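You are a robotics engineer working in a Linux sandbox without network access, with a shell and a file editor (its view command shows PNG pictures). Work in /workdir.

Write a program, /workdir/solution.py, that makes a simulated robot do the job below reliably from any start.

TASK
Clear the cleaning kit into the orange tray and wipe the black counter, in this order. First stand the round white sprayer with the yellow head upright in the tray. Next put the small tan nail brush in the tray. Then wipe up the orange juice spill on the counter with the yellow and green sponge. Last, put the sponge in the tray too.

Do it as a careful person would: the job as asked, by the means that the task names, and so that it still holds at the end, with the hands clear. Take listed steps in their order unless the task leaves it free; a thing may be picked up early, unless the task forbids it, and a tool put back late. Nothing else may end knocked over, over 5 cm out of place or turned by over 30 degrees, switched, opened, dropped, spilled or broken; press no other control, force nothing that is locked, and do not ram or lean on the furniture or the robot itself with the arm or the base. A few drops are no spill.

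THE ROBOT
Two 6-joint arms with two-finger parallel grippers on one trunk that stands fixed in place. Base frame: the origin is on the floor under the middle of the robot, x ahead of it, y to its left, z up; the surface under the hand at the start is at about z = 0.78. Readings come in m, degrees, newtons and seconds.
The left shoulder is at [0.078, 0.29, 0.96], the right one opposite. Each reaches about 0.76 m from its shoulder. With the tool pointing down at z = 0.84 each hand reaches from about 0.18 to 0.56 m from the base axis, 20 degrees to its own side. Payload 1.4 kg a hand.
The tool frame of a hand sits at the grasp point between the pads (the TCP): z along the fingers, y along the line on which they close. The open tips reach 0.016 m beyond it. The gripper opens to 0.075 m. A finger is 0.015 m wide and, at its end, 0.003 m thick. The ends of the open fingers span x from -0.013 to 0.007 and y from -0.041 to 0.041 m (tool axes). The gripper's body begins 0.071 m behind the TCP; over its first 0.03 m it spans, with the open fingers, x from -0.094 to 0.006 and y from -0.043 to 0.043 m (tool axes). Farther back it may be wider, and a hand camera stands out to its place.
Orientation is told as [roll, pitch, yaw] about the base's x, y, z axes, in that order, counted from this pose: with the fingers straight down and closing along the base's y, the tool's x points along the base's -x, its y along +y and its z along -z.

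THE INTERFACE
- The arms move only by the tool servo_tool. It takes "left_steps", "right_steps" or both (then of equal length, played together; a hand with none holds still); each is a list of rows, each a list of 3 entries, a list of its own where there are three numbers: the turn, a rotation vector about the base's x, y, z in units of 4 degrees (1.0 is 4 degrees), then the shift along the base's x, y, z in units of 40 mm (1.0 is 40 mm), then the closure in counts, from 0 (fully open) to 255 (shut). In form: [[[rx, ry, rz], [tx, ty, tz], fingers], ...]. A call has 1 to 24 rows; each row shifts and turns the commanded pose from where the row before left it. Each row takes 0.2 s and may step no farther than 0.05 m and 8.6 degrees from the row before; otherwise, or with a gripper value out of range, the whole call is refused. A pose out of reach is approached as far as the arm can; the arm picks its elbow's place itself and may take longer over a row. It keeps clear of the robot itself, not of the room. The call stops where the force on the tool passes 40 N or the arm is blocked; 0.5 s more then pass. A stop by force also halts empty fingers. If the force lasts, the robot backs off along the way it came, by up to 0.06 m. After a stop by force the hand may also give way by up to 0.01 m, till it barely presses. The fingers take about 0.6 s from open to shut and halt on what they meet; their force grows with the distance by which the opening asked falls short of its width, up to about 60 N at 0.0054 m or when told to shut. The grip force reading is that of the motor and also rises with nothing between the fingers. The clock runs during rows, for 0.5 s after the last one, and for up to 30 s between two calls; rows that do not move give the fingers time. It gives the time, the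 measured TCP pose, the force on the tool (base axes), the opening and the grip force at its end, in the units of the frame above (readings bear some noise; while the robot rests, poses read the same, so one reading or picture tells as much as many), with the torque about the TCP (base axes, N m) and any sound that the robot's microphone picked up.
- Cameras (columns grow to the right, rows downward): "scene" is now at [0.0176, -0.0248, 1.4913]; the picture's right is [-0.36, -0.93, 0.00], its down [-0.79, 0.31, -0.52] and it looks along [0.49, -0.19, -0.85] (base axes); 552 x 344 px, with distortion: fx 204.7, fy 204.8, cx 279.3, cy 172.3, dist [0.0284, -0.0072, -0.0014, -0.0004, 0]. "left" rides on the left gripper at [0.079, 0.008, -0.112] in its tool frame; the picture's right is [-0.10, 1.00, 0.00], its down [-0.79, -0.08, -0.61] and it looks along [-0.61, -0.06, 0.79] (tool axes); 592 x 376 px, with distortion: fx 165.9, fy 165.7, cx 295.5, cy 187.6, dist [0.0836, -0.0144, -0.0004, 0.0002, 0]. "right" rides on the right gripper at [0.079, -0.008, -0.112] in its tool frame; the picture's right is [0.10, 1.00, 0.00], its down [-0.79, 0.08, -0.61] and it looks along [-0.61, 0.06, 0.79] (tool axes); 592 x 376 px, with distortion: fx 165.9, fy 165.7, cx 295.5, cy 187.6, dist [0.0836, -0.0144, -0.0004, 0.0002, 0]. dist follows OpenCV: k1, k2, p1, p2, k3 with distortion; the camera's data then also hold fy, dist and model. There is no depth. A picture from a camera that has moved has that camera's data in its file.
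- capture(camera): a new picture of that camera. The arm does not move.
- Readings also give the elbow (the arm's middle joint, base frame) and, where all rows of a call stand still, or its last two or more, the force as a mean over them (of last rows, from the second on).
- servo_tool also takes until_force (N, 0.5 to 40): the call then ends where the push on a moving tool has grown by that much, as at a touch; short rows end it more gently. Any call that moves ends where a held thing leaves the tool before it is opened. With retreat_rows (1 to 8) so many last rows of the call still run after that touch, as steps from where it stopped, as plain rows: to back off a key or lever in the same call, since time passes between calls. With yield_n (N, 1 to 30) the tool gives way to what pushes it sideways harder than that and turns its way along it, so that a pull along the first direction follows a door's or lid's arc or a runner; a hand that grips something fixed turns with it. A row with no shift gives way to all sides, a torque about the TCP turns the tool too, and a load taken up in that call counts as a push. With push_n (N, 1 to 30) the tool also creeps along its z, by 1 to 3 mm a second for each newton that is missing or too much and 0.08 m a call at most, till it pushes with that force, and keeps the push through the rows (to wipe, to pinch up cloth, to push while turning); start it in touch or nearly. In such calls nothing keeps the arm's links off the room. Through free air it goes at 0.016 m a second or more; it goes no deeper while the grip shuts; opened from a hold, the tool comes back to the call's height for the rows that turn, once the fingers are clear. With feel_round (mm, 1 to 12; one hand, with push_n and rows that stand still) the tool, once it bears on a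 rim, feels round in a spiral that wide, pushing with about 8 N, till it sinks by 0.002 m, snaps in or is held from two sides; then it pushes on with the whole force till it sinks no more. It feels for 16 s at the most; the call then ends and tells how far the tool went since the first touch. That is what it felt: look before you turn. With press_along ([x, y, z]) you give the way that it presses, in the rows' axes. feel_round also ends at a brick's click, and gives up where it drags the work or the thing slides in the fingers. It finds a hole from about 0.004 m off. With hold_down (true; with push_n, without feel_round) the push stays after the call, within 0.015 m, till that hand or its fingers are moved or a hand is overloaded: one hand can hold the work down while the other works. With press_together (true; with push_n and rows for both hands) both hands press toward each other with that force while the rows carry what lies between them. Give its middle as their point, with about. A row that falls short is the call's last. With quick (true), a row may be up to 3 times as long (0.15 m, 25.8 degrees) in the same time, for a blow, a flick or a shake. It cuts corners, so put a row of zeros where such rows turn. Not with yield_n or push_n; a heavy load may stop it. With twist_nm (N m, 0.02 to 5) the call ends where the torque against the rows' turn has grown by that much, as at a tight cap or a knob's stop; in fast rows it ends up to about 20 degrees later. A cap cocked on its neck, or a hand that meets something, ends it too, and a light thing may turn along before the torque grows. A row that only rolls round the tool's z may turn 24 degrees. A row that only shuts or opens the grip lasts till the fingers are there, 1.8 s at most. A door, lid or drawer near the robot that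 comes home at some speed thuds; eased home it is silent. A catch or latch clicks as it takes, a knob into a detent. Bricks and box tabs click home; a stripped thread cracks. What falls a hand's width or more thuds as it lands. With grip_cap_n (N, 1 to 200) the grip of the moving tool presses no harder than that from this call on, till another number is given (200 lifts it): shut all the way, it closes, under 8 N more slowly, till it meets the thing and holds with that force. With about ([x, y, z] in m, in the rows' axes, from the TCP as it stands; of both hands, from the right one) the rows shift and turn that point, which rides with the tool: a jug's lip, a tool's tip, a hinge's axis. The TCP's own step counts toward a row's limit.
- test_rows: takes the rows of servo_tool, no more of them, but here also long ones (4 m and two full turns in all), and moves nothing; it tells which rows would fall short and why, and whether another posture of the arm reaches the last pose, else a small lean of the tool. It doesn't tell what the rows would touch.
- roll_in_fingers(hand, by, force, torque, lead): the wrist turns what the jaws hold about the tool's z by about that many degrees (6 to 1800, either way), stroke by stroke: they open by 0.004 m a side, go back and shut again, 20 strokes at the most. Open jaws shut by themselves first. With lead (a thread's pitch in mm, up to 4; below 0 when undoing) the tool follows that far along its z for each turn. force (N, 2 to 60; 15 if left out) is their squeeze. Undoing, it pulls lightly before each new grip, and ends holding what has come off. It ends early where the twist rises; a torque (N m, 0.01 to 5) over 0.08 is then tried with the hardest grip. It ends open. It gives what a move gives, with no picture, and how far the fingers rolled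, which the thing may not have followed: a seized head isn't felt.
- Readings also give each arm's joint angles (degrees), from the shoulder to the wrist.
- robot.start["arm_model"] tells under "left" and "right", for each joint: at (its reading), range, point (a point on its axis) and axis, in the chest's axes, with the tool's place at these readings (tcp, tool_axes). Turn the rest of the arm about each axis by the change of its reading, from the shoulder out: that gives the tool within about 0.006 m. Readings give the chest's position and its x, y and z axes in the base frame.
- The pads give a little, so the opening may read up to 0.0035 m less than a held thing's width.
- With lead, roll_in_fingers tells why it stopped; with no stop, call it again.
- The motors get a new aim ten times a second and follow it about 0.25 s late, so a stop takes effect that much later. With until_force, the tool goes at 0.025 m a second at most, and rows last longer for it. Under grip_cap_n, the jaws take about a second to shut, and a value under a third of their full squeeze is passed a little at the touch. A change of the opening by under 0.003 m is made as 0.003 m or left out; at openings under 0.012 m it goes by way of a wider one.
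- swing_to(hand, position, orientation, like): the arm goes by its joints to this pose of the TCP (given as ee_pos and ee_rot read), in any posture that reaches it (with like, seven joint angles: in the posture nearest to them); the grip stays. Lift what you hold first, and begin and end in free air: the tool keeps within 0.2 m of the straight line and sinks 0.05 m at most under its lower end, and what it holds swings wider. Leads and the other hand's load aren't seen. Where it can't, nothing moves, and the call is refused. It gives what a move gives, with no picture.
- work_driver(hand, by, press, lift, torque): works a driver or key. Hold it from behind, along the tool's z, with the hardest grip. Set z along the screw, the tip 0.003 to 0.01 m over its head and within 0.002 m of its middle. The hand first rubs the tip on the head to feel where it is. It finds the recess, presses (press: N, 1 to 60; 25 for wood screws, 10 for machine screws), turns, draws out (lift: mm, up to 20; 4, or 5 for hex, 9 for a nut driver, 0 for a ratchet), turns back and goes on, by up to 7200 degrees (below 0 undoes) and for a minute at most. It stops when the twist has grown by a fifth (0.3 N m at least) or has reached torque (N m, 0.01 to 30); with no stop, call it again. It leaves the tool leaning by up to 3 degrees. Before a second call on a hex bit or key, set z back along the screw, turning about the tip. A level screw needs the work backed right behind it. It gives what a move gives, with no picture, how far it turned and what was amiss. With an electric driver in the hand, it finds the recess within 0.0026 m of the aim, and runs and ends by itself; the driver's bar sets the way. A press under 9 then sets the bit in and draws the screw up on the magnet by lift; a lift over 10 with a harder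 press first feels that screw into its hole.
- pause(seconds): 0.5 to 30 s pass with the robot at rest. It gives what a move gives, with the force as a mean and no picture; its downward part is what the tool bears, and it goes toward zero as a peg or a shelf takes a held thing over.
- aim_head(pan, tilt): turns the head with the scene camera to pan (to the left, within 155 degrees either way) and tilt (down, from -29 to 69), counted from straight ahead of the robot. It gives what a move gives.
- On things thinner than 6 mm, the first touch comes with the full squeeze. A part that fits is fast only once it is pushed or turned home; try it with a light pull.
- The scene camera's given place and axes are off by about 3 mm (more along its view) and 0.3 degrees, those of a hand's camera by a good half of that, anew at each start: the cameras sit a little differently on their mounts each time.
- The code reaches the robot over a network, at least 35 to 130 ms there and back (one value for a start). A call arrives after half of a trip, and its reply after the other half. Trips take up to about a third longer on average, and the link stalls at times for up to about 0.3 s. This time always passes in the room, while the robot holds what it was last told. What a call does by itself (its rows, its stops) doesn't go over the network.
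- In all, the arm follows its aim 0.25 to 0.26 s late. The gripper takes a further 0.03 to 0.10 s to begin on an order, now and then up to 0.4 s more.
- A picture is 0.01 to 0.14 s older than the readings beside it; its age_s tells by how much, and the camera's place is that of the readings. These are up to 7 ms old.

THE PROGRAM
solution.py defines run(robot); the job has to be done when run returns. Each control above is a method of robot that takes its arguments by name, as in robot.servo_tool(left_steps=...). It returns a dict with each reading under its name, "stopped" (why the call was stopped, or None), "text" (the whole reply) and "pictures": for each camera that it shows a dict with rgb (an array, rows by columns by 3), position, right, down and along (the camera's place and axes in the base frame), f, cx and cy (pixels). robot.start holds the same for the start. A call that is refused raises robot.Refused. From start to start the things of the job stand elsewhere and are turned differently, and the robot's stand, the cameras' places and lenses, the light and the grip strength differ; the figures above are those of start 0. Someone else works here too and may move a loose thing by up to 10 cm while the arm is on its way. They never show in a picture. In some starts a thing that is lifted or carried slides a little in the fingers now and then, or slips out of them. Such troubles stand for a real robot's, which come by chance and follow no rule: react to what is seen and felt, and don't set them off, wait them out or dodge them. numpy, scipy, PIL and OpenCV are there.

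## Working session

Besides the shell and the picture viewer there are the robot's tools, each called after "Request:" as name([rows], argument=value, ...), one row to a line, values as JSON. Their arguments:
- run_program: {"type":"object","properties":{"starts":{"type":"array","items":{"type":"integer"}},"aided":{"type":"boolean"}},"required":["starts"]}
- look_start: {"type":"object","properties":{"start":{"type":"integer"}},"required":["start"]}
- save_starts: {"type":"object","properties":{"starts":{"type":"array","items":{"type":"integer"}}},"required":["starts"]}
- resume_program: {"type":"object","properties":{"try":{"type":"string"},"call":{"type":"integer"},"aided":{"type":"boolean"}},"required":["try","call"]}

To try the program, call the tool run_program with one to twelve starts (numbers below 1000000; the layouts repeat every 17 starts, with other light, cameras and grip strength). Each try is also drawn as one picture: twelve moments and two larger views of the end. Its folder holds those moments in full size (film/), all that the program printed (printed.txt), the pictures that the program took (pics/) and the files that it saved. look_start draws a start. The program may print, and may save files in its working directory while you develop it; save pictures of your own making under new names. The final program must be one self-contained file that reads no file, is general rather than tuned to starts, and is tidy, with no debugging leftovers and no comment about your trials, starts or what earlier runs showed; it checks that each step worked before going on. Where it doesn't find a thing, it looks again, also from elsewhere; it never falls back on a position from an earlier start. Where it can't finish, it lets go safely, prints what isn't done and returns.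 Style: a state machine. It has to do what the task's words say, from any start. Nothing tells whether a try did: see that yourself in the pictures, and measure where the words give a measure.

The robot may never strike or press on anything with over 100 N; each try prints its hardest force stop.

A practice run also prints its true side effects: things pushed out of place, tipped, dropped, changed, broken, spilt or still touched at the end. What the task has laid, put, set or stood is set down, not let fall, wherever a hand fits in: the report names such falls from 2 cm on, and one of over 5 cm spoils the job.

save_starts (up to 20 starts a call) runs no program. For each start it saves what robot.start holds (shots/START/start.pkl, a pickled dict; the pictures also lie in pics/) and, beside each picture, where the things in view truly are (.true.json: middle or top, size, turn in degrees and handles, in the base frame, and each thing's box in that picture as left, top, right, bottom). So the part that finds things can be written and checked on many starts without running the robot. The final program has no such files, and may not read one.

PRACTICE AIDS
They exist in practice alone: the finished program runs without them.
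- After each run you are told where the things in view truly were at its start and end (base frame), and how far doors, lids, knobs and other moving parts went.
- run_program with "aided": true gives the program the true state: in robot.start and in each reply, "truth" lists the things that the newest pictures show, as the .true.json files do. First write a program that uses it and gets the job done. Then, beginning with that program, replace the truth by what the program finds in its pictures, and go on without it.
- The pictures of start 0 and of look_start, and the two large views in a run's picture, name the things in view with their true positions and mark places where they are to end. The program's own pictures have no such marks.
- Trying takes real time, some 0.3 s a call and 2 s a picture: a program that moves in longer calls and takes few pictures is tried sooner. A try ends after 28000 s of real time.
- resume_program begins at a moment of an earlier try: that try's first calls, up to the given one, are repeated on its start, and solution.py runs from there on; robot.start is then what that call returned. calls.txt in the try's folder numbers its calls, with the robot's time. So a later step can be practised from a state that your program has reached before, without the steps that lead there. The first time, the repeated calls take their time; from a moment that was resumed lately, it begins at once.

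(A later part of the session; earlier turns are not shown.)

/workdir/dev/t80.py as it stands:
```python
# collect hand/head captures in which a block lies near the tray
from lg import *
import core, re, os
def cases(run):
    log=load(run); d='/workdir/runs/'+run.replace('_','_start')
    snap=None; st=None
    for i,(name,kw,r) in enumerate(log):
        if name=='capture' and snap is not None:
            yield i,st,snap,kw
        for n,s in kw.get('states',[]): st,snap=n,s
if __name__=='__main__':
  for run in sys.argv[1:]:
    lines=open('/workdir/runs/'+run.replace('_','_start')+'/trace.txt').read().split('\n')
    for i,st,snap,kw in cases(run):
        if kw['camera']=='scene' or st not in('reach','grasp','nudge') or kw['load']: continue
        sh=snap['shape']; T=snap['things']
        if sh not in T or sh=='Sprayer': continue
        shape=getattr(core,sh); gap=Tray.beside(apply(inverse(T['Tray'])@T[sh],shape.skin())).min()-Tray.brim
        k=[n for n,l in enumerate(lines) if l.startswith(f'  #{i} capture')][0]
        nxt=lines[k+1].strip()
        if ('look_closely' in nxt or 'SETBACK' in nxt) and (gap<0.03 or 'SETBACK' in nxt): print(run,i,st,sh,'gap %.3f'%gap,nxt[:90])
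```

```bash
cd /workdir && cat src/50_plans.py
```

```text
# ---------------------------------------------------------------- plans
# "things" maps each shape that stands on the counter or in the tray to its pose.

OVER_RIM = 0.08     # a lift that takes a thing clear over the tray's rim
HIGH = 1.04         # a height at which the hand passes over the sprayer
STROKE = 0.035      # the length of a push with the fingertips
QUARTER_TURN = 72   # a roll from which a block settles onto its next face


def clearance(points, things):
    """For each set of points, its least distance from the things and from the robot's stand."""
    gaps = [shape.distance(apply(inverse(pose), points)) for shape, pose in things.items()]
    return np.min([box_distance(points, *STAND), *gaps], 0).min(-1)


def without(things, *shapes):
    return {shape: pose for shape, pose in things.items() if shape not in shapes}


def joints_above(arm, tool, height, toward):
    """The tool raised to a height and, as far as its reach demands, turned like another pose."""
    rotvec = np.outer(np.linspace(0, 1, 6), difference(tool, toward)[0])
    poses = displaced(tool, rotvec, Z * max(0.0, height - tool[2, 3]))
    return arm.nearest(poses[np.argmax(np.minimum(arm.margin(poses), 2.0))], 1.0)


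def plan_route(arm, goal, things, lowest=0.0):
    """The lowest way to a tool pose that keeps the hand and its load well clear of everything."""
    start, best, best_room = arm.pose, None, -np.inf
    for height in [lowest] + [h for h in np.arange(0.86, 1.13, 0.02) if h > lowest]:
        stations = [arm.joints_for(start), joints_above(arm, start, height, goal),
                    joints_above(arm, goal, height, start), arm.nearest(goal, 1.0)]
        joints = []
        for first, last in zip(stations, stations[1:]):
            length = np.linalg.norm(place_of(arm.pose_for(last) - arm.pose_for(first)))
            count = int(np.ceil(max(np.abs(last - first).max() / 6.5, length / 0.028) - 0.1))
            joints.extend(np.linspace(first, last, count + 1)[1:])
        path = arm.pose_for(np.array(joints + [stations[-1]]))
        tools = np.concatenate([[start], path])
        points = arm.skin(tools, arm.opening)
        if arm.load:
            points = np.concatenate([points, apply(tools @ arm.held, arm.load.skin())], -2)
        gaps = np.minimum(clearance(points, things), points[..., 2].min(-1) - COUNTER)
        from_ends = [np.linalg.norm(points[..., :2] - points[k, :, :2], axis=-1).max(-1) for k in (0, -1)]
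        wanted = np.minimum(gaps[0] + 0.25 * from_ends[0], gaps[-1] + 0.25 * from_ends[1]) - 0.004
        room = (gaps - np.minimum(wanted, 0.028)).min()
        if room >= 0:
            return path
        if room > best_room and gaps[1:].min() > min(0.01, gaps[0]):
            best, best_room = path, room
    if best is None:
        raise Setback(f"the {arm.side} hand finds no free way")
    return best


def plan_lift(arm, tray):
    """The way on which the hand just lifts its load, first drawing it out from under the tray's rim."""
    points = apply(inverse(tray) @ arm.pose @ arm.held, arm.load.skin())
    nearest = min(points[points[:, 2] < Tray.rim, :2], key=Tray.beside)
    outward = tray[:3, :2] @ unit(nearest - np.clip(nearest, -Tray.half_floor, Tray.half_floor))
    clear = shift(outward * max(Tray.brim + 0.012 - Tray.beside(nearest), 0) + 0.007 * Z) @ arm.pose
    return [*between(arm.pose, clear, 0.008), *between(clear, raised(clear, 0.018), 0.008)]


def plan_way_in(arm, obstacles):
    """The end of a level move that takes the load from the counter's edge in to beside the tray.

    None if it is that far in already, or if the way is not free.
    """
    depth = obstacles[Tray][0, 3] - (arm.pose @ arm.held)[0, 3]
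    ahead, aside = grid(np.arange(0.02, max(depth, 0.03), 0.01), np.arange(-0.06, 0.061, 0.01))
    tools = upright(*np.multiply.outer([ahead, aside], np.linspace(0, 1, 7)), 0, 0) @ arm.pose
    points = np.concatenate([arm.skin(tools, arm.opening), apply(tools @ arm.held, arm.load.skin())], -2)
    gaps = clearance(points, without(obstacles, arm.load))
    free = ((arm.margin(tools[:, 1:]).min(1) > 3) & (gaps[:, -1] > 0.015)
            & (gaps.min(1) > np.clip(gaps[:, 0], 0.006, 0.015) - 0.001))
    if depth < 0.03 or not free.any():
        return None
    return tools[free][np.argmax((ahead - 0.3 * abs(aside))[free]), -1]


def grips_of(shape):
    """The tool poses that take a thing, in its frame, and how awkward each is."""
    if shape is Sprayer:
        heading, skew, lean = grid((0, 180), range(-30, 31, 5), range(15, 50, 5))
        return (shift([0, 0, 0.17]) @ tool_turn(heading + skew, lean),
                abs(lean - 30) + 1.5 * abs(skew) + heading / 6)
    heading, lean, roll, back = grid((0, 180), range(-20, 55, 5), range(-15, 16, 3), (0, 0.01, 0.02, -0.025))
    tools = tool_turn(0.0, lean, roll)
    lowest = apply(tools, Gripper.fingers(shape.size[1]))[..., 2].min(-1)
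    height = shape.fingertips_at - lowest - 0.0003 * abs(roll)
    ahead = -back - 0.008 * np.sin(np.radians(lean))
    return (upright(0, 0, 0, heading) @ upright(ahead, 0, height, 0) @ tools,
            abs(lean - shape.best_lean) + 4 * abs(roll) + 1200 * abs(back))


def is_awkward(grip):
    """Whether a block is taken too much aslant or by its end to be wiped with or set into the tray."""
    lean, roll = np.degrees(np.arcsin(np.abs(grip[:2, 2])))
    return lean > 31 or roll > 7 or abs(grip[0, 3]) > 0.018


def is_unsure(arm, pose, grip):
    """Whether a grip on a block at that pose is likely to miss it or to tip it."""
    return arm.strain(pose @ grip) > 10 or abs(grip[1, 2]) > np.sin(np.radians(7))


def plan_grips(arm, shape, things):
    """The grips with which the arm can take a thing where it lies, best first."""
    grips, cost = grips_of(shape)
    tools = things[shape] @ grips
    margin = np.min([arm.margin(pose) for pose in (
        tools, tools @ shape.approach, raised(tools, 0.02))], 0)
    cost = cost + np.maximum(10 - margin, 0) + 1.5 * arm.strain(tools)
    grips, tools, cost = grips[margin > 2], tools[margin > 2], cost[margin > 2]
    clear = np.all([arm.clears_body(pose) for pose in (
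        tools, tools @ shape.approach, raised(tools @ shape.approach, 0.025))], 0)
    points = arm.skin(tools, shape.approach_opening)
    room = np.minimum(clearance(points, without(things, shape)),
                      apply(tools, Gripper.body(0))[..., 2].min(-1) - COUNTER - 0.01)
    cost = cost + 3000 * np.maximum(0.012 - room, 0)
    return [grips[k] for k in np.argsort(cost) if clear[k] and room[k] > 0.003]


def pushes_of(shape):
    """The places at which fingertips can push a block, in its frame, each with x along the push."""
    length, width, _ = shape.size / 2
    places = upright(*np.transpose([(-0.028, -width, 0.011, 90), (0.028, -width, 0.011, 90),
                                    (-length, 0, 0.011, 0)]))
    turns, slants = grid((0, 180), (-36, -18, 0, 18, 36))
    return np.concatenate([about(Z, turns) @ place @ about(Z, slants) for place in places])


def pushed(pose, pushes):
    """Where each push takes a block, which turns the more the farther from its middle it is pushed."""
    step, poses = (pose @ pushes)[:, :3, 0] * (STROKE + 0.01) / 4, pose
    for _ in range(4):
        lever = place_of(poses @ pushes - poses) * [1, 1, 0]
        spin = np.cross(lever, step) / ((lever ** 2).sum(-1, keepdims=True) + 0.025 ** 2)
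        poses = displaced(poses @ pushes, np.degrees(spin), step) @ inverse(pushes)
    return poses


def hardship(arm, shape, pose, tray):
    """How hard a block is to take: close along the tray, or far off and crosswise to the arm."""
    halves = apply(inverse(tray) @ pose, corners((-0.02, 0.02), (0,), (0,)))
    finger_room = Tray.beside(halves).max(-1) - Tray.brim - shape.size[1] / 2
    offset = place_of(pose - arm.base)[..., :2]
    far, crosswise = np.linalg.norm(offset, axis=-1), np.abs((unit(offset) * pose[..., :2, 1]).sum(-1))
    return (2 * np.maximum(0.04 - finger_room, 0) + np.maximum(far + 0.2 * crosswise - 0.64, 0)
            + np.maximum(far - 0.52, 0))


def useful_pushes(arm, shape, pose, obstacles):
    """The pushes that make a block easier to take and drive it into nothing, each with its gain."""
    tray, pushes = obstacles[Tray], pushes_of(shape)
    results, contacts = pushed(pose, pushes), inverse(tray) @ pose @ pushes
    gain = hardship(arm, shape, pose, tray) - hardship(arm, shape, results, tray)
    points, others = apply(results, shape.skin()), without(obstacles, shape, Tray)
    free = clearance(points, others) > min(clearance(apply(pose, shape.skin()), others), 0) - 0.003
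    off_tray = ((Tray.beside(apply(inverse(tray), points)).min(-1) > Tray.brim / 2)
                | (Tray.beside(place_of(contacts @ shift(0.01 * X))) > Tray.beside(place_of(contacts))))
    off_edge = place_of(results)[:, 0] > min(pose[0, 3] - 0.005, tray[0, 3] - 0.05)
    useful = (gain > 0.015) & free & off_tray & off_edge
    return zip(pose @ pushes[useful], gain[useful])


def plan_nudge(arm, shape, pose, obstacles):
    """Two tool poses between which the shut fingers push a block to where it is easier to take.

    None if no push helps, or if the fingers cannot get behind it.
    """
    aside, lean, roll, run_up = grid(range(-45, 46, 15), range(0, 55, 10), (-24, -12, 0, 12, 24),
                                     (0.007, 0.012, 0.02, 0.03, 0.045))
    effort = lean / 2 + abs(roll) + abs(aside) / 2 + 300 * run_up
    best, best_cost = None, np.inf
    for push, gain in useful_pushes(arm, shape, pose, obstacles):
        contact, way = place_of(push), push[:3, 0]
        touch = shift(contact) @ tool_turn(arm.bearing(contact) + aside, lean, roll) @ shift(-0.016 * Z)
        starts, ends = shift(-np.outer(run_up, way)) @ touch, shift(STROKE * way) @ touch
        room = clearance(arm.skin(starts, 0.0), obstacles)
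        usable = room > 0.002
        for tool in (starts, ends, starts @ shape.approach):
            usable[usable] = (arm.margin(tool[usable]) > 3) & arm.clears_body(tool[usable])
        for share in np.linspace(0.2, 1, 5):
            points = arm.skin((starts + share * (ends - starts))[usable], 0.0)
            room[usable] = np.minimum(room[usable], clearance(points, without(obstacles, shape)))
        cost = effort + arm.strain(starts) + 6000 * np.maximum(0.01 - room, 0) - 1500 * gain
        k = np.argmin(np.where(usable & (room > 0.002), cost, np.inf))
        if usable[k] and room[k] > 0.002 and cost[k] < best_cost:
            best, best_cost = (starts[k], ends[k]), cost[k]
    return best


def plan_spots(arm, shape, held, things):
    """Poses in the tray for a thing held like that, and how much room each leaves round it."""
    x, y, yaw = grid(np.arange(-0.09, 0.091, 0.005), np.arange(-0.06, 0.061, 0.005), range(0, 360, 15))
    spots, others = things[Tray] @ upright(x, y, Tray.floor, yaw), without(things, shape)
    tools = spots @ inverse(held)
    spots = spots[np.minimum(arm.margin(tools), arm.margin(raised(tools, OVER_RIM))) > 3]
    for points in (shape.skin()[::10], shape.skin()):
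        room = clearance(apply(spots, points), others)
        spots, room = spots[room > -shape.give], room[room > -shape.give]
    tools = spots @ inverse(held)
    hand = np.min([clearance(arm.skin(raised(tools, height), shape.width), others)
                   for height in (0, OVER_RIM / 2)], 0)
    # The fingers open slowly and may brush against what stands beside them.
    opened = clearance(apply(tools, Gripper.fingers(shape.release_opening)), others) + 0.005
    hand = np.minimum(hand, opened)
    return spots[hand > 0.001], np.minimum(room, hand)[hand > 0.001]


def plan_spot(arm, shape, held, things):
    """Where in the tray to set a held thing down; None if there is no room for it."""
    spots, room = plan_spots(arm, shape, held, things)
    if len(spots) == 0:
        return None
    tools = spots @ inverse(held)
    score = -0.00002 * np.abs(arm.joints_for(tools)[:, 5]) - 0.0002 * arm.strain(tools)
    if shape is Sprayer:
        from_left_arm = np.linalg.norm(place_of(spots)[:, :2] - [0.06, 0.3], axis=1)
        score = 5 * score + np.minimum(room, 0.010) + 0.2 * from_left_arm
    elif shape is Brush and Sponge in things and not in_tray(things[Sponge], things[Tray]):
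        left = room_for_sponge(arm, spots, things)
        score += np.minimum(room + 0.003, left) + 0.1 * (room + left)
    else:
        score += room
    return spots[np.argmax(score)]


def room_for_sponge(arm, brush_spots, things):
    """For each spot of the brush, the most room that the sponge would still find."""
    grip = shift([0, 0, 0.025]) @ tool_turn(0.0, 20.0)
    spots, room = plan_spots(arm, Sponge, inverse(grip), without(things, Brush))
    points = np.vstack([Sponge.skin()[1::2], apply(grip, Gripper.fingers(Sponge.size[1])[:36:3])])
    best, to_brush = np.full(len(brush_spots), -0.02), inverse(brush_spots)
    for k in np.argsort(-room)[:400:2]:
        gaps = Brush.distance(apply(to_brush @ spots[k], points)).min(-1)
        best = np.maximum(best, np.minimum(gaps, room[k]))
    return best


def plan_views(arm, middle, things, heights=(0.99, 1.02, 1.05)):
    """Tool poses from which the hand's camera looks down on a place from different sides."""
    views = []
    for aside in (45, 0, -45):
        heading = arm.bearing(middle) + aside * arm.sign
        height, lean = grid(heights, (10, 15, 20, 25, 30, 35, 40))
        back = np.multiply.outer((height - 0.84) * np.tan(np.radians(lean)) + 0.01, X)
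        tools = upright(*middle[:2], height, heading) @ shift(-back) @ tool_turn(0.0, lean)
        usable = (arm.margin(tools) > 6) & (clearance(arm.skin(tools, Gripper.widest), things) > 0.04)
        views.extend(tools[usable & arm.clears_body(tools)][:1])
    return views


def plan_counter_spot(arm, near, things, clutter, spill):
    """The nearest free place on the counter to set the load down and take it again with a good grip.

    A block that has tumbled is set on its edge, so that it comes to lie a quarter turn further.
    """
    shape = arm.load
    posture = shape.rolled(QUARTER_TURN) if shape.tumbled else np.eye(4)
    hold = posture @ inverse(arm.held)
    x, y, yaw = grid(np.arange(-0.2, 0.21, 0.02), np.arange(-0.24, 0.25, 0.02), range(0, 360, 15))
    spots = upright(near[0, 3] + x, near[1, 3] + y, COUNTER, yaw_of(near) + yaw)
    grips, cost = grips_of(shape)
    easy = grips[np.argmin(cost)]
    reached = place_of(spots)[:, 0] > min(near[0, 3], things[Tray][0, 3]) - 0.001
    for tool in (hold, hold @ shape.approach, easy, easy @ shape.approach):
        reached[reached] = arm.margin(spots[reached] @ tool) > 4
        reached[reached] = arm.clears_body(spots[reached] @ tool)
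    cost = np.hypot(x, y) + 0.0003 * abs(wrap(yaw)) + 0.01 * arm.strain(spots @ easy)
    spots, cost = spots[reached], cost[reached]
    points = np.concatenate([apply(spots, shape.skin())] + [
        arm.skin(spots @ grip, shape.approach_opening) for grip in (hold, easy)], -2)
    room = clearance(points, without(things, shape))
    spots, cost, points, room = (array[room > 0.008] for array in (spots, cost, points, room))
    if len(spots) == 0:
        raise Setback(f"there is no place to set the {shape.name} down")
    if spill is not None:
        room = np.minimum(room, clutter.distance(points).min(-1))
        room = np.minimum(room, shape.distance(apply(inverse(spots), spill.outset[::5])).min(-1))
    return spots[np.argmin(cost + 10 * np.maximum(0.02 - room, 0))] @ posture


def plan_strokes(arm, juice, things, clutter):
    """Strokes of the held sponge, across its length, that cover the juice; each as its two ends."""
    half_lane, overrun = 0.03, 0.035
    yaw, aside = grid(range(0, 360, 15), np.arange(-0.06, 0.061, 0.01))
    lanes = upright(*juice.mean(0), yaw) @ upright(aside, 0, 0, 0)
    stations = np.arange(-0.12, 0.121, 0.01)
    poses = lanes[:, None] @ upright(0, stations, 0, 0)
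    tools = poses @ inverse(arm.held)
    free = np.minimum(arm.margin(tools), arm.margin(raised(tools, 0.03))) > 4
    sponge = np.vstack([Sponge.skin(), Sponge.skin() + 0.02 * Z])
    points = np.concatenate([apply(poses[free], sponge), arm.skin(tools[free], arm.opening)[:, ::3]], -2)
    crowded = np.zeros(free.shape, bool)
    crowded[free] = clutter.distance(points).min(-1) < 0.008
    free[free] = clearance(points, without(things, Sponge)) > 0.008
    local = apply(inverse(lanes), juice)
    left, strokes, last_yaw = np.ones(len(juice), bool), [], yaw_of(arm.pose @ arm.held)
    while left.any() and len(strokes) < 4:
        options = []
        for k, usable in itertools.product(range(len(lanes)), (free & ~crowded, free)):
            across, along = np.abs(local[k, :, 0]), local[k, :, 1]
            inside = left & (across < half_lane)
            if not inside.any():
                continue
            wanted = (stations > along[inside].min() - overrun) & (stations < along[inside].max() + overrun)
            run = max(np.split(np.arange(len(stations)), np.flatnonzero(np.diff(usable[k] & wanted)) + 1),
                      key=lambda part: (usable[k] & wanted)[part].sum())
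            if len(run) < 5 or not (usable[k] & wanted)[run].all():
                continue
            wiped = inside & (along > stations[run[0]]) & (along < stations[run[-1]])
            score = (wiped.sum() / left.sum() + 0.3 * len(run) / wanted.sum() - 0.15 * crowded[k, run].sum()
                     - 0.001 * abs(wrap(yaw[k] - last_yaw)) - 2 * across[inside].mean())
            options.append((score, k, run, wiped))
        if not options:
            break
        _, k, run, wiped = max(options, key=lambda option: option[0])
        if not wiped.any():
            break
        strokes.append(poses[k, run[[0, -1]]])
        left, last_yaw = left & ~wiped, yaw[k]
    return strokes


def plan_lookout(arm, eye, spill, things, clutter):
    """A tool pose, low over the counter, at which the arm does not hide the spill from the head."""
    middle, now = spill.outset.mean(0), arm.pose @ arm.held
    x, y, yaw = grid(np.arange(-0.04, 0.21, 0.02), np.arange(-0.2, 0.21, 0.02), range(-60, 61, 30))
    poses = upright(middle[0] + x, middle[1] + y, COUNTER + 0.05, yaw_of(now) + yaw)
    poses = poses[arm.margin(poses @ inverse(arm.held)) > 4]
    tools = poses @ inverse(arm.held)
    points = np.concatenate([apply(poses, Sponge.skin()), arm.skin(tools, arm.opening)[:, ::3]], -2)
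    room = np.minimum(clearance(points, without(things, Sponge)), clutter.distance(points).min(-1) + 0.005)
    gaps = []
    for solid, radius in ((points, 0.0), (arm.spine(tools), 0.05)):
        scale = (eye[2] - COUNTER) / (eye[2] - solid[..., 2:])
        shadow = eye + (solid - eye) * scale
        gaps.append((np.linalg.norm(shadow - middle, axis=-1) - radius * scale[..., 0]).min(-1))
    in_sight = np.min(gaps, 0) - np.linalg.norm(spill.outset - middle, axis=-1).max()
    score = (np.minimum(in_sight, 0.03) + 10 * np.minimum(room - 0.02, 0)
             - 0.05 * np.linalg.norm(place_of(poses - now), axis=-1))
    return tools[np.argmax(score)]
```

```bash
cd /workdir && cat src/60_job.py
```

```text
# ---------------------------------------------------------------- the job

def unhindered(stopped):
    if stopped:
        raise Setback(stopped)


class Job:
    """The state machine: each state is a method that returns the next one.

    Each thing in turn:    survey -> choose -> calibrate (once an arm) -> reach -> grasp -> stow -> survey
    With the sponge:       grasp -> wipe <-> inspect -> stow
    A thing is not seen:   survey -> search -> choose or survey
    It lies badly:         reach -> nudge -> survey, or grasp -> set_aside -> survey
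    It slides when lifted: grasp -> put_back -> survey
    After a setback:       recover -> set_aside or survey
    At the end:            finish, or give_up

    A step counts as done only when the next survey sees its result.
    """

    HEAD_POSES = ((0, 55), (25, 55), (-25, 55), (0, 42), (0, 66))   # pan and tilt
    PATIENCE = 16   # tries at one step
    MOST_WIPES, MOST_SEARCHES, MOST_NUDGES = 7, 3, 3

    def __init__(self, robot):
        self.robot = robot
        self.troubles = Setback, robot.Refused, ValueError, cv2.error   # the last two from a fit that fails
        self.arms = Arm(robot, "right"), Arm(robot, "left")
        self.head = None
        self.things, self.spill, self.clutter = {}, None, None
        self.arm = self.kind = self.shape = self.grip = self.aim = self.fallen = None
        self.tries, self.wipes, self.searches, self.nudges = Counter(), 0, 0, 0
        self.vain_grips = []   # tool poses at which the fingers did not get hold

    def run(self):
        state, setbacks = self.survey, 0
        while state is not None:
            try:
                state = state()
            except self.troubles as setback:
                print(f"Setback in {state.__name__}: {setback}")
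                setbacks += 1
                state = self.recover if setbacks < 2 * self.PATIENCE else self.give_up

    # What is known.

    def stowed(self, shape):
        return shape in self.things and in_tray(self.things[shape], self.things[Tray])

    def put_away(self, kind):
        """A thing that has slipped from the fingers into the tray still has to be set down there."""
        return self.stowed(kind) and kind is not self.fallen

    def as_it_lies(self, kind):
        return next((shape for shape in self.things if issubclass(shape, kind)), None)

    def wiped(self):
        return self.spill is not None and len(self.spill.juice) == 0

    def steps_left(self):
        """The steps that are not done, in their order, each with the thing that it takes."""
        steps = (("stand the sprayer in the tray", Sprayer, self.put_away(Sprayer)),
                 ("put the nail brush in the tray", Brush, self.put_away(Brush)),
                 ("wipe up the juice", Sponge, self.wiped()),
                 ("put the sponge in the tray", Sponge, self.put_away(Sponge)))
        return [(words, shape) for words, shape, done in steps if not done]

    def sees_enough(self):
        """Whether all is done, or all that the next step takes has been found."""
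        return all(self.as_it_lies(kind) and (kind is not Sponge or self.spill)
                   for _, kind in self.steps_left()[:1])

    def note(self, shape, pose):
        self.things[shape] = standing(pose, COUNTER + Tray.floor * in_tray(pose, self.things[Tray]))

    # Looking.

    def scene(self, head=HEAD_POSES[0]):
        if head != self.head:
            self.robot.aim_head(pan=head[0], tilt=head[1])
            self.head = head
        return View(self.robot.capture(camera="scene")["pictures"]["scene"])

    def take_stock(self, view):
        """Add what a view shows to the things that are known."""
        tray = self.things[Tray] if Tray in self.things else find_tray(view)
        if tray is None:
            return
        self.things[Tray] = standing(tray)
        for kind in (Sprayer, Brush, Sponge):
            found = None if self.as_it_lies(kind) else find_either_way(view, kind, tray)
            if found and view.looks_down_on(found[1]):
                self.note(*found)

    def take_stock_of_spill(self, view):
        if self.wipes == 0:
            spill = Spill.find(view, self.things)
            if spill is not None:
                self.spill, self.clutter = spill, Clutter(view, self.things, spill)
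        elif self.stowed(Sponge):
            self.spill.look_again(view, self.things, self.clutter)

    def look_closely(self, expected):
        """The wanted thing's pose as the hand's camera sees it, height included."""
        view, last = self.arm.look(), self.things[self.shape]
        found = find_either_way(view, self.kind, self.things[Tray], last)
        unclear = found is None or (found[0].tumbled and found[0] is not self.shape)
        if unclear and not view.looks_down_on(last) and shows(view, self.shape, expected):
            return expected   # seen from low down, its outline runs into its mirror image in the counter
        if found is None:
            raise Setback(f"the {self.kind.name} is not where it was")
        del self.things[self.shape]
        self.shape, pose = found
        pose = aligned(pose, last) if self.shape.symmetric else pose
        self.note(self.shape, pose)
        return standing(pose, pose[2, 3])

    def check_load(self):
        """See that the hand still holds its load, and how; returns the hand's view."""
        arm = self.arm
        if not arm.holds():
            raise Setback(f"the {arm.load.name} is not in the hand")
        view = arm.look()
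        held = find_held(view, arm.load, arm.pose, arm.held) if arm.load is Sprayer else None
        if held is not None:
            arm.held = held
        return view

    def tray_has_moved(self):
        """Look at the tray past the arm; if it has been moved, what is in it has moved along."""
        last = self.things[Tray]
        tray = find_tray(self.scene(), last)
        if tray is None or not differ(last, aligned(tray, last), 0.012, 4):
            return False
        for shape in [Tray] + [shape for shape in (Sprayer, Brush, Sponge) if self.stowed(shape)]:
            self.things[shape] = aligned(tray, last) @ inverse(last) @ self.things[shape]
        return True

    # Moving.

    def obstacles(self):
        return self.things if self.clutter is None else {**self.things, self.clutter: np.eye(4)}

    def travel(self, arm, goal, lowest=0.0):
        unhindered(arm.follow(plan_route(arm, goal, without(self.obstacles(), arm.load), lowest)))

    def park(self, arm):
        goal = shift([0.25, -0.46 * arm.sign, 1.03]) @ tool_turn(-40.0 * arm.sign, 12.0)
        if np.linalg.norm(place_of(goal - arm.pose)) > 0.05:
            self.travel(arm, goal, 0.0 if Sprayer in self.things else HIGH)

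    def set_down(self, spot):
        """From above a spot, lower the load onto it, let go and draw the hand back."""
        arm, shape = self.arm, self.arm.load
        for height in (0.025, 0.012):
            if place_of(arm.pose @ arm.held - spot)[2] > height:
                unhindered(arm.move(raised(spot @ inverse(arm.held), height), 0.008))
                self.check_load()
        # From here on, a stop by force means that the load has touched down.
        tool = spot @ inverse(arm.held)
        height = np.clip(place_of(arm.pose - tool)[2], 0.006, 0.012)
        stopped = arm.settle(raised(tool, height)) or arm.move(raised(tool, -0.005), 0.004)
        if not arm.holds():
            raise Setback(stopped or f"the {shape.name} is not in the hand")
        rest, arm.load, self.things[shape] = arm.pose, None, spot
        if shape is Sponge:
            self.shed_sponge(rest)
        else:
            arm.set_fingers(shape.release_opening)
        unhindered(arm.move(rest @ shape.approach))

    def shed_sponge(self, rest):
        """Open the fingers and see that the sponge stays behind, as it may cling to one of them."""
        arm, spot = self.arm, self.things[Sponge]
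        for _ in range(3):
            arm.set_fingers(Sponge.size[1])
            arm.set_fingers(Sponge.release_opening, 2)
            unhindered(arm.move(rest @ shift(0.8 * place_of(Sponge.approach))))
            if sponge_lies_flat(arm.look(), spot):
                return
            unhindered(arm.move(rest))
            arm.set_fingers(0.8 * Sponge.size[1])
        raise Setback("the sponge clings to the fingers")

    # The states.

    def survey(self):
        """With the hands out of the way, see from the head how things stand."""
        for arm in self.arms:
            self.park(arm)
        self.things = {}
        for head in self.HEAD_POSES:
            view = self.scene(head)
            self.take_stock(view)
            self.take_stock_of_spill(view)
            if self.sees_enough():
                return self.choose
        return self.search

    def search(self):
        """Look with the hands' cameras for what the head does not see."""
        for arm in self.arms if Tray in self.things else ():
            places = place_of(self.things[Tray]), place_of(arm.base) + 0.45 * X
            for tool in [tool for place in places for tool in plan_views(arm, place, self.things)]:
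                if not self.sees_enough():
                    self.travel(arm, raised(tool, 0.03), HIGH)
                    self.take_stock(arm.look())
            self.park(arm)
        if self.sees_enough():
            return self.choose
        self.searches += 1
        return self.survey if self.searches < self.MOST_SEARCHES else self.give_up

    def choose(self):
        """Choose the next step and the arm for it."""
        if not self.steps_left():
            return self.finish
        step, self.kind = self.steps_left()[0]
        self.shape = self.as_it_lies(self.kind)
        self.tries[step] += 1
        able = [arm for arm in self.arms if plan_grips(arm, self.shape, self.things)]
        out_of_tries = self.tries[step] > self.PATIENCE
        if self.fallen is self.kind and self.stowed(self.kind) and (out_of_tries or not able):
            self.fallen = None
            return self.survey
        if out_of_tries:
            return self.give_up
        place = place_of(self.things[self.shape])
        self.arm = min(able or self.arms, key=lambda arm: np.linalg.norm(place - place_of(arm.base)))
        return self.reach if self.arm.calibrated else self.calibrate

    def calibrate(self):
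        """Find the arm's errors by looking at the tray from several sides."""
        arm, sightings = self.arm, []
        for tool in plan_views(arm, place_of(self.things[Tray]), self.things):
            self.travel(arm, tool)
            view = arm.look()
            sightings.extend((view, arm.read_pose, view.outline(patch))
                             for patch in blobs(view.mask("orange"), 500)[:1])
        if self.tray_has_moved():
            raise Setback("the tray has been moved")
        if not sightings or not arm.calibrate(sightings, self.things[Tray]):
            raise Setback(f"the {arm.side} hand's camera does not see the tray as it should")
        return self.reach

    def reach(self):
        """Bring the open hand to where it has the thing in close view."""
        arm = self.arm
        for _ in range(4):
            shape = self.shape
            arm.set_fingers(shape.approach_opening, 1)
            grips, expected = plan_grips(arm, shape, self.things), self.things[shape]
            unsure = not grips or (self.nudges < self.MOST_NUDGES and is_unsure(arm, expected, grips[0]))
            loose = shape is not Sprayer and not self.stowed(shape)
            if unsure and loose and plan_nudge(arm, shape, expected, self.obstacles()):
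                return self.nudge
            if not grips:
                raise Setback(f"the {shape.name} is out of reach")
            self.grip = next((grip for grip in grips if all(
                differ(expected @ grip, vain, 0.02, 8) for vain in self.vain_grips)), grips[0])
            self.travel(arm, raised(expected @ self.grip @ shape.approach, shape.headroom))
            self.aim = self.look_closely(expected)
            if self.shape is shape and not differ(expected, self.aim, 0.025, 15):
                return self.grasp
        raise Setback(f"the {shape.name} does not stay in its place")

    def nudge(self):
        """Push a block with the fingertips to where it is easier to take."""
        arm, expected = self.arm, self.things[self.shape]
        views = plan_views(arm, place_of(expected), self.things, (0.9, 0.93, 0.96, 0.99))
        if not views:
            raise Setback(f"the {self.shape.name} cannot be seen from close by")
        self.travel(arm, views[self.nudges % len(views)])
        self.nudges += 1
        pose = self.look_closely(expected)
        if not differ(expected, pose, 0.02, 15):   # the two cameras disagree alike on the tray beside it
            self.things[Tray] = standing(shift(place_of(pose - expected)) @ self.things[Tray])
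        stroke = plan_nudge(arm, self.shape, pose, self.obstacles())
        if stroke is None:
            raise Setback(f"the fingers cannot get behind the {self.shape.name}")
        start, end = stroke
        arm.set_fingers(0.0)
        self.travel(arm, start @ Block.approach)
        unhindered(arm.settle(start @ Block.approach) or arm.move(start, 0.008) or arm.move(end, 0.006))
        clear = between(end, start, 0.015)[0]
        unhindered(arm.move(clear) or arm.move(clear @ Block.approach))
        del self.things[self.shape]
        return self.survey

    def grasp(self):
        """Close in on the thing, looking on the way, take it and lift it."""
        arm, shape = self.arm, self.shape
        self.vain_grips.append(self.aim @ self.grip)
        for share in (1.0, 0.55) if shape.headroom else (0.55,):
            unhindered(arm.settle(self.aim @ self.grip @ shift(share * place_of(shape.approach))))
            last, self.aim = self.aim, self.look_closely(self.aim)
            if self.shape is not shape or differ(last, self.aim, 0.015, 20):
                raise Setback(f"the {shape.name} has been moved")
        tool = self.aim @ self.grip
        unhindered(arm.creep(tool @ shift(0.45 * place_of(shape.approach)), tool))
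        arm.set_fingers(shape.grip_opening, 6)
        if not arm.holds():
            raise Setback(f"the fingers have missed the {shape.name}")
        self.vain_grips = []
        tool = inverse(self.aim) @ arm.pose
        centred = about(Z, -wrap(yaw_of(tool), 180)) @ shift(-Y * tool[1, 3]) @ tool
        arm.load, arm.held = shape, inverse(centred)
        unhindered(arm.follow(plan_lift(arm, self.things[Tray])))
        self.check_load()
        if differ(centred, inverse(arm.held), 0.008, 10):
            return self.put_back
        if shape.tumbled or (shape is Sponge and is_awkward(self.grip)):
            return self.set_aside
        return self.wipe if shape is Sponge and not self.wiped() else self.stow

    def put_back(self):
        """Lower a load that has slid in the fingers to where it stood, to take it anew."""
        print(f"The {self.shape.name} has slid in the fingers and is put back.")
        self.set_down(self.things[self.shape])
        return self.survey

    def set_aside(self):
        """Set the load down on the counter, to turn it over or to take it with a better grip."""
        arm = self.arm
        spot = plan_counter_spot(arm, self.aim, self.things, self.clutter, self.spill)
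        self.travel(arm, raised(spot @ inverse(arm.held), 0.03))
        self.set_down(spot)
        return self.survey

    def wipe(self):
        """Rub the sponge to and fro over the juice, harder each time that some is left."""
        arm, depth = self.arm, 0.008 + 0.003 * min(self.wipes, 3)
        self.wipes += 1
        strokes = plan_strokes(arm, self.spill.juice, self.things, self.clutter)
        if not strokes:
            raise Setback("the sponge cannot get at the juice")
        for ends in strokes:
            tools = ends @ inverse(arm.held)
            near, far = tools[np.argsort(np.linalg.norm(place_of(tools - arm.pose), axis=-1))]
            start = between(near, far, 0.02)[0]
            self.travel(arm, raised(start, 0.025))
            path = [arm.pose]
            for station in (start, far, near, between(near, far, 0.06)[0]):
                path.extend(between(path[-1], raised(station, -depth), 0.015))
            path.extend(between(path[-1], raised(path[-1], 0.03 + depth), 0.01))
            unhindered(arm.follow(path[1:]))
            self.check_load()
        return self.inspect

    def inspect(self):
        """Hold the sponge aside and see whether any juice is left."""
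        arm, eye = self.arm, place_of(self.scene().pose)
        self.travel(arm, plan_lookout(arm, eye, self.spill, self.things, self.clutter))
        things = {**self.things, Sponge: arm.pose @ arm.held}
        self.spill.look_again(self.scene(), things, self.clutter, for_drops=self.wipes < 3)
        return self.stow if self.wiped() or self.wipes >= self.MOST_WIPES else self.wipe

    def stow(self):
        """Carry the load to a free spot in the tray and set it down there."""
        arm, shape = self.arm, self.arm.load
        inside = None if self.stowed(shape) else plan_way_in(arm, self.obstacles())
        if inside is not None:
            unhindered(arm.move(inside))
        for _ in range(4):
            held, spot = arm.held, plan_spot(arm, shape, arm.held, self.things)
            if spot is None:
                raise Setback(f"held like this, the {shape.name} finds no room in the tray")
            self.travel(arm, raised(spot @ inverse(held), OVER_RIM))
            self.check_load()
            if not self.tray_has_moved() and not differ(inverse(held), inverse(arm.held), 0.008, 6):
                self.fallen = None
                self.set_down(spot)
                return self.survey
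        raise Setback(f"the {shape.name} does not stay as it is held")

    def recover(self):
        """Get the hand free and empty."""
        arm = self.arm
        if arm is None:
            return self.survey
        if arm.load and arm.holds():
            return self.set_aside
        if arm.load:
            self.things.pop(arm.load, None)
            self.fallen, arm.load = self.kind, None
        if arm.pose[2, 3] < 1.0:
            arm.set_fingers(self.kind.release_opening)
            arm.move(arm.pose_for(arm.nearest(arm.pose @ self.kind.approach)))
        return self.survey

    def give_up(self):
        """Lower what is still held till it rests, let go, and tell what is not done."""
        for arm in self.arms:
            try:
                if arm.load and arm.holds():
                    underside = apply(arm.pose @ arm.held, arm.load.skin())[:, 2].min()
                    arm.move(raised(arm.pose, COUNTER - underside), until_force=8)
                    arm.set_fingers(arm.load.release_opening)
                    arm.move(arm.pose @ arm.load.approach)
                arm.load = None
                self.park(arm)
            except self.troubles as setback:
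                print(f"The {arm.side} hand stays where it is: {setback}")
        print("Not done:", "; ".join(words for words, _ in self.steps_left()))

    def finish(self):
        print("Done: the counter is wiped and the kit is in the tray.")


def run(robot):
    Job(robot).run()
```

```bash
cd /workdir/dev && cat t84.py; cat t82.py; cat t42.py; (python3 t84.py > /tmp/t84_before.txt; tail -40 /tmp/t84_before.txt)
```

```text
from lg import *
from t80 import cases
import core
out=[]
for run in '023_3003 024_3003 025_3003 026_3003 029_41 029_44 030_2'.split():
    log=load(run)
    states=[(i,n,s) for i,(name,kw,r) in enumerate(log) for n,s in kw.get('states',[])]
    for i,st,snap,kw in cases(run):
        nxt=[s for j,n,s in states if j>=i]
        if not nxt or 'Tray' not in nxt[0]['things']: continue
        T=nxt[0]['things']
        for sh in [k for k in T if 'On' in k]:
            if kw['camera']=='scene' and st=='survey': last=None
            elif kw['camera']!='scene' and st in('reach','grasp') and not kw['load'] and kw['hand'][2,3]>.84: last=T[sh]
            else: continue
            e=log[i]; out.append(dict(run=run,i=i,cam=kw['camera'],kind='Brush' if 'Brush' in sh else 'Sponge',shape=sh,tray=T['Tray'],last=last,ref=T[sh],entry=(e[0],{k:v for k,v in e[1].items() if k!='states'},e[2])))
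pickle.dump(out,open('tumbled.pkl','wb')); print(len(out))
for o in out:
    V=view([o['entry']],0); kind=getattr(core,o['kind']); tray=o['tray']; P=V.past(tray); s=''
    for way in (kind,*TUMBLED[kind]):
        p=find_thing(V,way,tray,o['last'])
        s+=' | %s %s'%(way.__name__,None if p is None else '%.2f (%.3f %.3f y%.0f)'%(layers_match(P,way,p),*place_of(p)[:2],yaw_of(p)))
    print(o['run'],o['i'],o['cam'][0],o['shape'],s)
from lg import *
import core
from multiprocessing import Pool
C=pickle.load(open('near.pkl','rb'))
def one(k):
    o=C[k]; V=view([o['entry']],0); kind=getattr(core,o['kind'])
    f=find_either_way(V,kind,o['tray'],o['last'])
    return None if f is None else (f[0].__name__,f[1])
def crop(k,f,size=200):
    o=C[k]; V=view([o['entry']],0); half=28 if o['cam']=='scene' else 85; s=size/2/half
    im=pic([o['entry']],0,s)
    if f: draw(im,V,getattr(core,f[0]),f[1],s,(0,255,0) if f[0] in('Brush','Sponge') else (255,0,255))
    c=(V.project(place_of(o['ref'] if f is None else f[1])[None]+0.02*Z)[0]*s).astype(int)
    im=cv2.copyMakeBorder(im,size,size,size,size,0); c=np.clip(c,0,[im.shape[1]-2*size,im.shape[0]-2*size])+size
    return im[c[1]-size//2:c[1]+size//2,c[0]-size//2:c[0]+size//2].copy()
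if __name__=='__main__':
    with Pool(8) as p: R=p.map(one,range(len(C)))
    pickle.dump(R,open('near_%s.pkl'%sys.argv[1],'wb'))
    for cam in ('scene','hand'):
        ks=[k for k in range(len(C)) if (C[k]['cam']=='scene')==(cam=='scene')]
        print(cam,Counter(R[k] and R[k][0] for k in ks))
        bad=[k for k in ks if R[k] is None or R[k][0] not in('Brush','Sponge')]
        print(bad)
        if bad: sheet([crop(k,R[k]) for k in bad],7,['%d %s'%(k,R[k] and R[k][0][5:]) for k in bad],cam)
"""all upright sightings in logged runs: is the block still classed as upright, at the same place?"""
import sys; sys.path.insert(0,'/workdir/dev')
from lg import *
import glob,core,os,collections
from multiprocessing import Pool
def one(d):
    log=pickle.load(open(d+'/log.pkl','rb')); out=[]; st=None
    for i,e in enumerate(log):
        if e[0]=='capture' and st and 'Tray' in (nx:=[s[1] for f in log[i:] for s in f[1].get('states',[])]+[st[1]])[0]['things']:
            T=nx[0]['things']
            if e[1]['camera']=='scene' and st[0]=='survey': jobs=[(k,None) for k in(Brush,Sponge) if k.__name__ in T]
            elif st[0] in('reach','grasp') and st[1]['shape'] in('Brush','Sponge') and not e[1].get('load') and e[1]['hand'][2,3]>.825 and st[1]['shape'] in T: jobs=[(getattr(core,st[1]['shape']),T[st[1]['shape']])]
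            else: jobs=[]
            for k,l in jobs:
                V=view(log,i); f=find_either_way(V,k,T['Tray'],l); tag=(k.__name__,e[1]['camera'],in_tray(T[k.__name__],T['Tray']))
                ok=f is not None and f[0] is k and np.linalg.norm(place_of(f[1]-T[k.__name__])[:2])<.02
                out.append((tag,layers_match(V,*f) if ok else -1,os.path.basename(d),i,f and f[0].__name__))
        for s in e[1].get('states',[]): st=s
    return out
if __name__=='__main__':
    ds=[d for p in sys.argv[1:] for d in sorted(glob.glob('/workdir/runs/%s_*'%p))]
    R=sum(Pool(os.cpu_count()).map(one,ds),[]); G=collections.defaultdict(list)
    for r in R: G[r[0]].append(r[1])
    for k,v in sorted(G.items()): v=np.array(v); print(k,len(v),'bad',(v<0).sum(),np.percentile(v[v>=0],[0,10,50]).round(2) if (v>=0).any() else '')
    print([(r[0][0],)+(round(r[1],2),)+r[2:] for r in R if r[1]<0.72 and not r[0][2] and "3003" not in r[2]][:25])
025_3003 39 l BrushOnSide  | Brush None | BrushOnSide 0.91 (0.438 0.375 y-106) | BrushOnBack None
025_3003 43 s BrushOnSide  | Brush None | BrushOnSide 0.79 (0.442 0.374 y-105) | BrushOnBack None
025_3003 46 l BrushOnSide  | Brush None | BrushOnSide 0.90 (0.438 0.375 y-107) | BrushOnBack None
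025_3003 49 l BrushOnSide  | Brush None | BrushOnSide 0.91 (0.438 0.374 y-106) | BrushOnBack None
025_3003 53 s BrushOnSide  | Brush None | BrushOnSide 0.82 (0.441 0.374 y-107) | BrushOnBack None
025_3003 56 l BrushOnSide  | Brush None | BrushOnSide 0.90 (0.437 0.375 y-107) | BrushOnBack None
025_3003 59 l BrushOnSide  | Brush None | BrushOnSide 0.90 (0.438 0.374 y-106) | BrushOnBack None
026_3003 5 s BrushOnBack  | Brush 0.48 (0.439 0.215 y127) | BrushOnSide 0.49 (0.329 0.295 y-174) | BrushOnBack 0.87 (0.333 0.291 y-167)
026_3003 8 l BrushOnBack  | Brush None | BrushOnSide None | BrushOnBack 0.83 (0.329 0.293 y-168)
026_3003 10 l BrushOnBack  | Brush None | BrushOnSide None | BrushOnBack 0.82 (0.329 0.294 y-168)
026_3003 35 s BrushOnSide  | Brush None | BrushOnSide 0.81 (0.459 0.335 y-110) | BrushOnBack None
026_3003 38 l BrushOnSide  | Brush None | BrushOnSide 0.90 (0.455 0.337 y-107) | BrushOnBack None
026_3003 40 l BrushOnSide  | Brush None | BrushOnSide 0.89 (0.454 0.338 y-107) | BrushOnBack None
029_44 146 l SpongeOnSide  | Sponge None | SpongeOnSide None | SpongeOnBack None
029_44 167 l SpongeOnSide  | Sponge None | SpongeOnSide None | SpongeOnBack None
029_44 188 l SpongeOnBack  | Sponge None | SpongeOnSide None | SpongeOnBack None
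029_44 209 l SpongeOnSide  | Sponge None | SpongeOnSide None | SpongeOnBack None
030_2 5 s SpongeOnBack  | Sponge None | SpongeOnSide 0.86 (0.551 0.207 y-111) | SpongeOnBack 0.94 (0.566 0.214 y49)
030_2 9 l SpongeOnBack  | Sponge None | SpongeOnSide None | SpongeOnBack 1.00 (0.570 0.210 y50)
030_2 11 l SpongeOnBack  | Sponge None | SpongeOnSide None | SpongeOnBack 1.00 (0.571 0.211 y50)
030_2 33 s SpongeOnBack  | Sponge None | SpongeOnSide 0.87 (0.551 0.334 y-94) | SpongeOnBack 0.92 (0.565 0.347 y-102)
030_2 37 l SpongeOnBack  | Sponge None | SpongeOnSide None | SpongeOnBack 0.98 (0.570 0.345 y81)
030_2 39 l SpongeOnBack  | Sponge None | SpongeOnSide None | SpongeOnBack 0.98 (0.571 0.344 y81)
030_2 62 s SpongeOnSide  | Sponge None | SpongeOnSide 0.90 (0.512 0.384 y-54) | SpongeOnBack 0.94 (0.523 0.393 y-54)
030_2 65 l SpongeOnBack  | Sponge None | SpongeOnSide None | SpongeOnBack 0.99 (0.522 0.388 y126)
030_2 68 l SpongeOnBack  | Sponge None | SpongeOnSide None | SpongeOnBack 0.98 (0.522 0.390 y126)
030_2 70 l SpongeOnBack  | Sponge None | SpongeOnSide None | SpongeOnBack 0.98 (0.523 0.389 y126)
030_2 90 s SpongeOnBack  | Sponge None | SpongeOnSide 0.87 (0.477 0.375 y-87) | SpongeOnBack 0.93 (0.489 0.388 y82)
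030_2 94 l SpongeOnBack  | Sponge None | SpongeOnSide None | SpongeOnBack 0.98 (0.492 0.386 y82)
030_2 96 l SpongeOnBack  | Sponge None | SpongeOnSide None | SpongeOnBack 0.98 (0.493 0.386 y82)
030_2 119 s SpongeOnBack  | Sponge None | SpongeOnSide 0.87 (0.452 0.416 y-80) | SpongeOnBack 0.93 (0.462 0.427 y-105)
030_2 122 l SpongeOnBack  | Sponge None | SpongeOnSide None | SpongeOnBack 0.98 (0.460 0.424 y76)
030_2 124 l SpongeOnBack  | Sponge None | SpongeOnSide None | SpongeOnBack 0.98 (0.460 0.425 y76)
030_2 146 s SpongeOnSide  | Sponge None | SpongeOnSide 0.91 (0.430 0.400 y-38) | SpongeOnBack 0.93 (0.440 0.409 y-37)
030_2 149 l SpongeOnBack  | Sponge None | SpongeOnSide None | SpongeOnBack 0.98 (0.440 0.409 y141)
030_2 152 l SpongeOnBack  | Sponge None | SpongeOnSide None | SpongeOnBack 0.99 (0.441 0.411 y142)
030_2 154 l SpongeOnBack  | Sponge None | SpongeOnSide None | SpongeOnBack 0.98 (0.441 0.411 y142)
030_2 175 s SpongeOnSide  | Sponge 0.22 (0.441 0.411 y143) | SpongeOnSide 0.91 (0.432 0.401 y-36) | SpongeOnBack 0.90 (0.441 0.411 y-37)
030_2 178 l SpongeOnSide  | Sponge None | SpongeOnSide 0.96 (0.436 0.406 y-35) | SpongeOnBack None
030_2 180 l SpongeOnSide  | Sponge None | SpongeOnSide 0.96 (0.435 0.407 y-35) | SpongeOnBack None
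```

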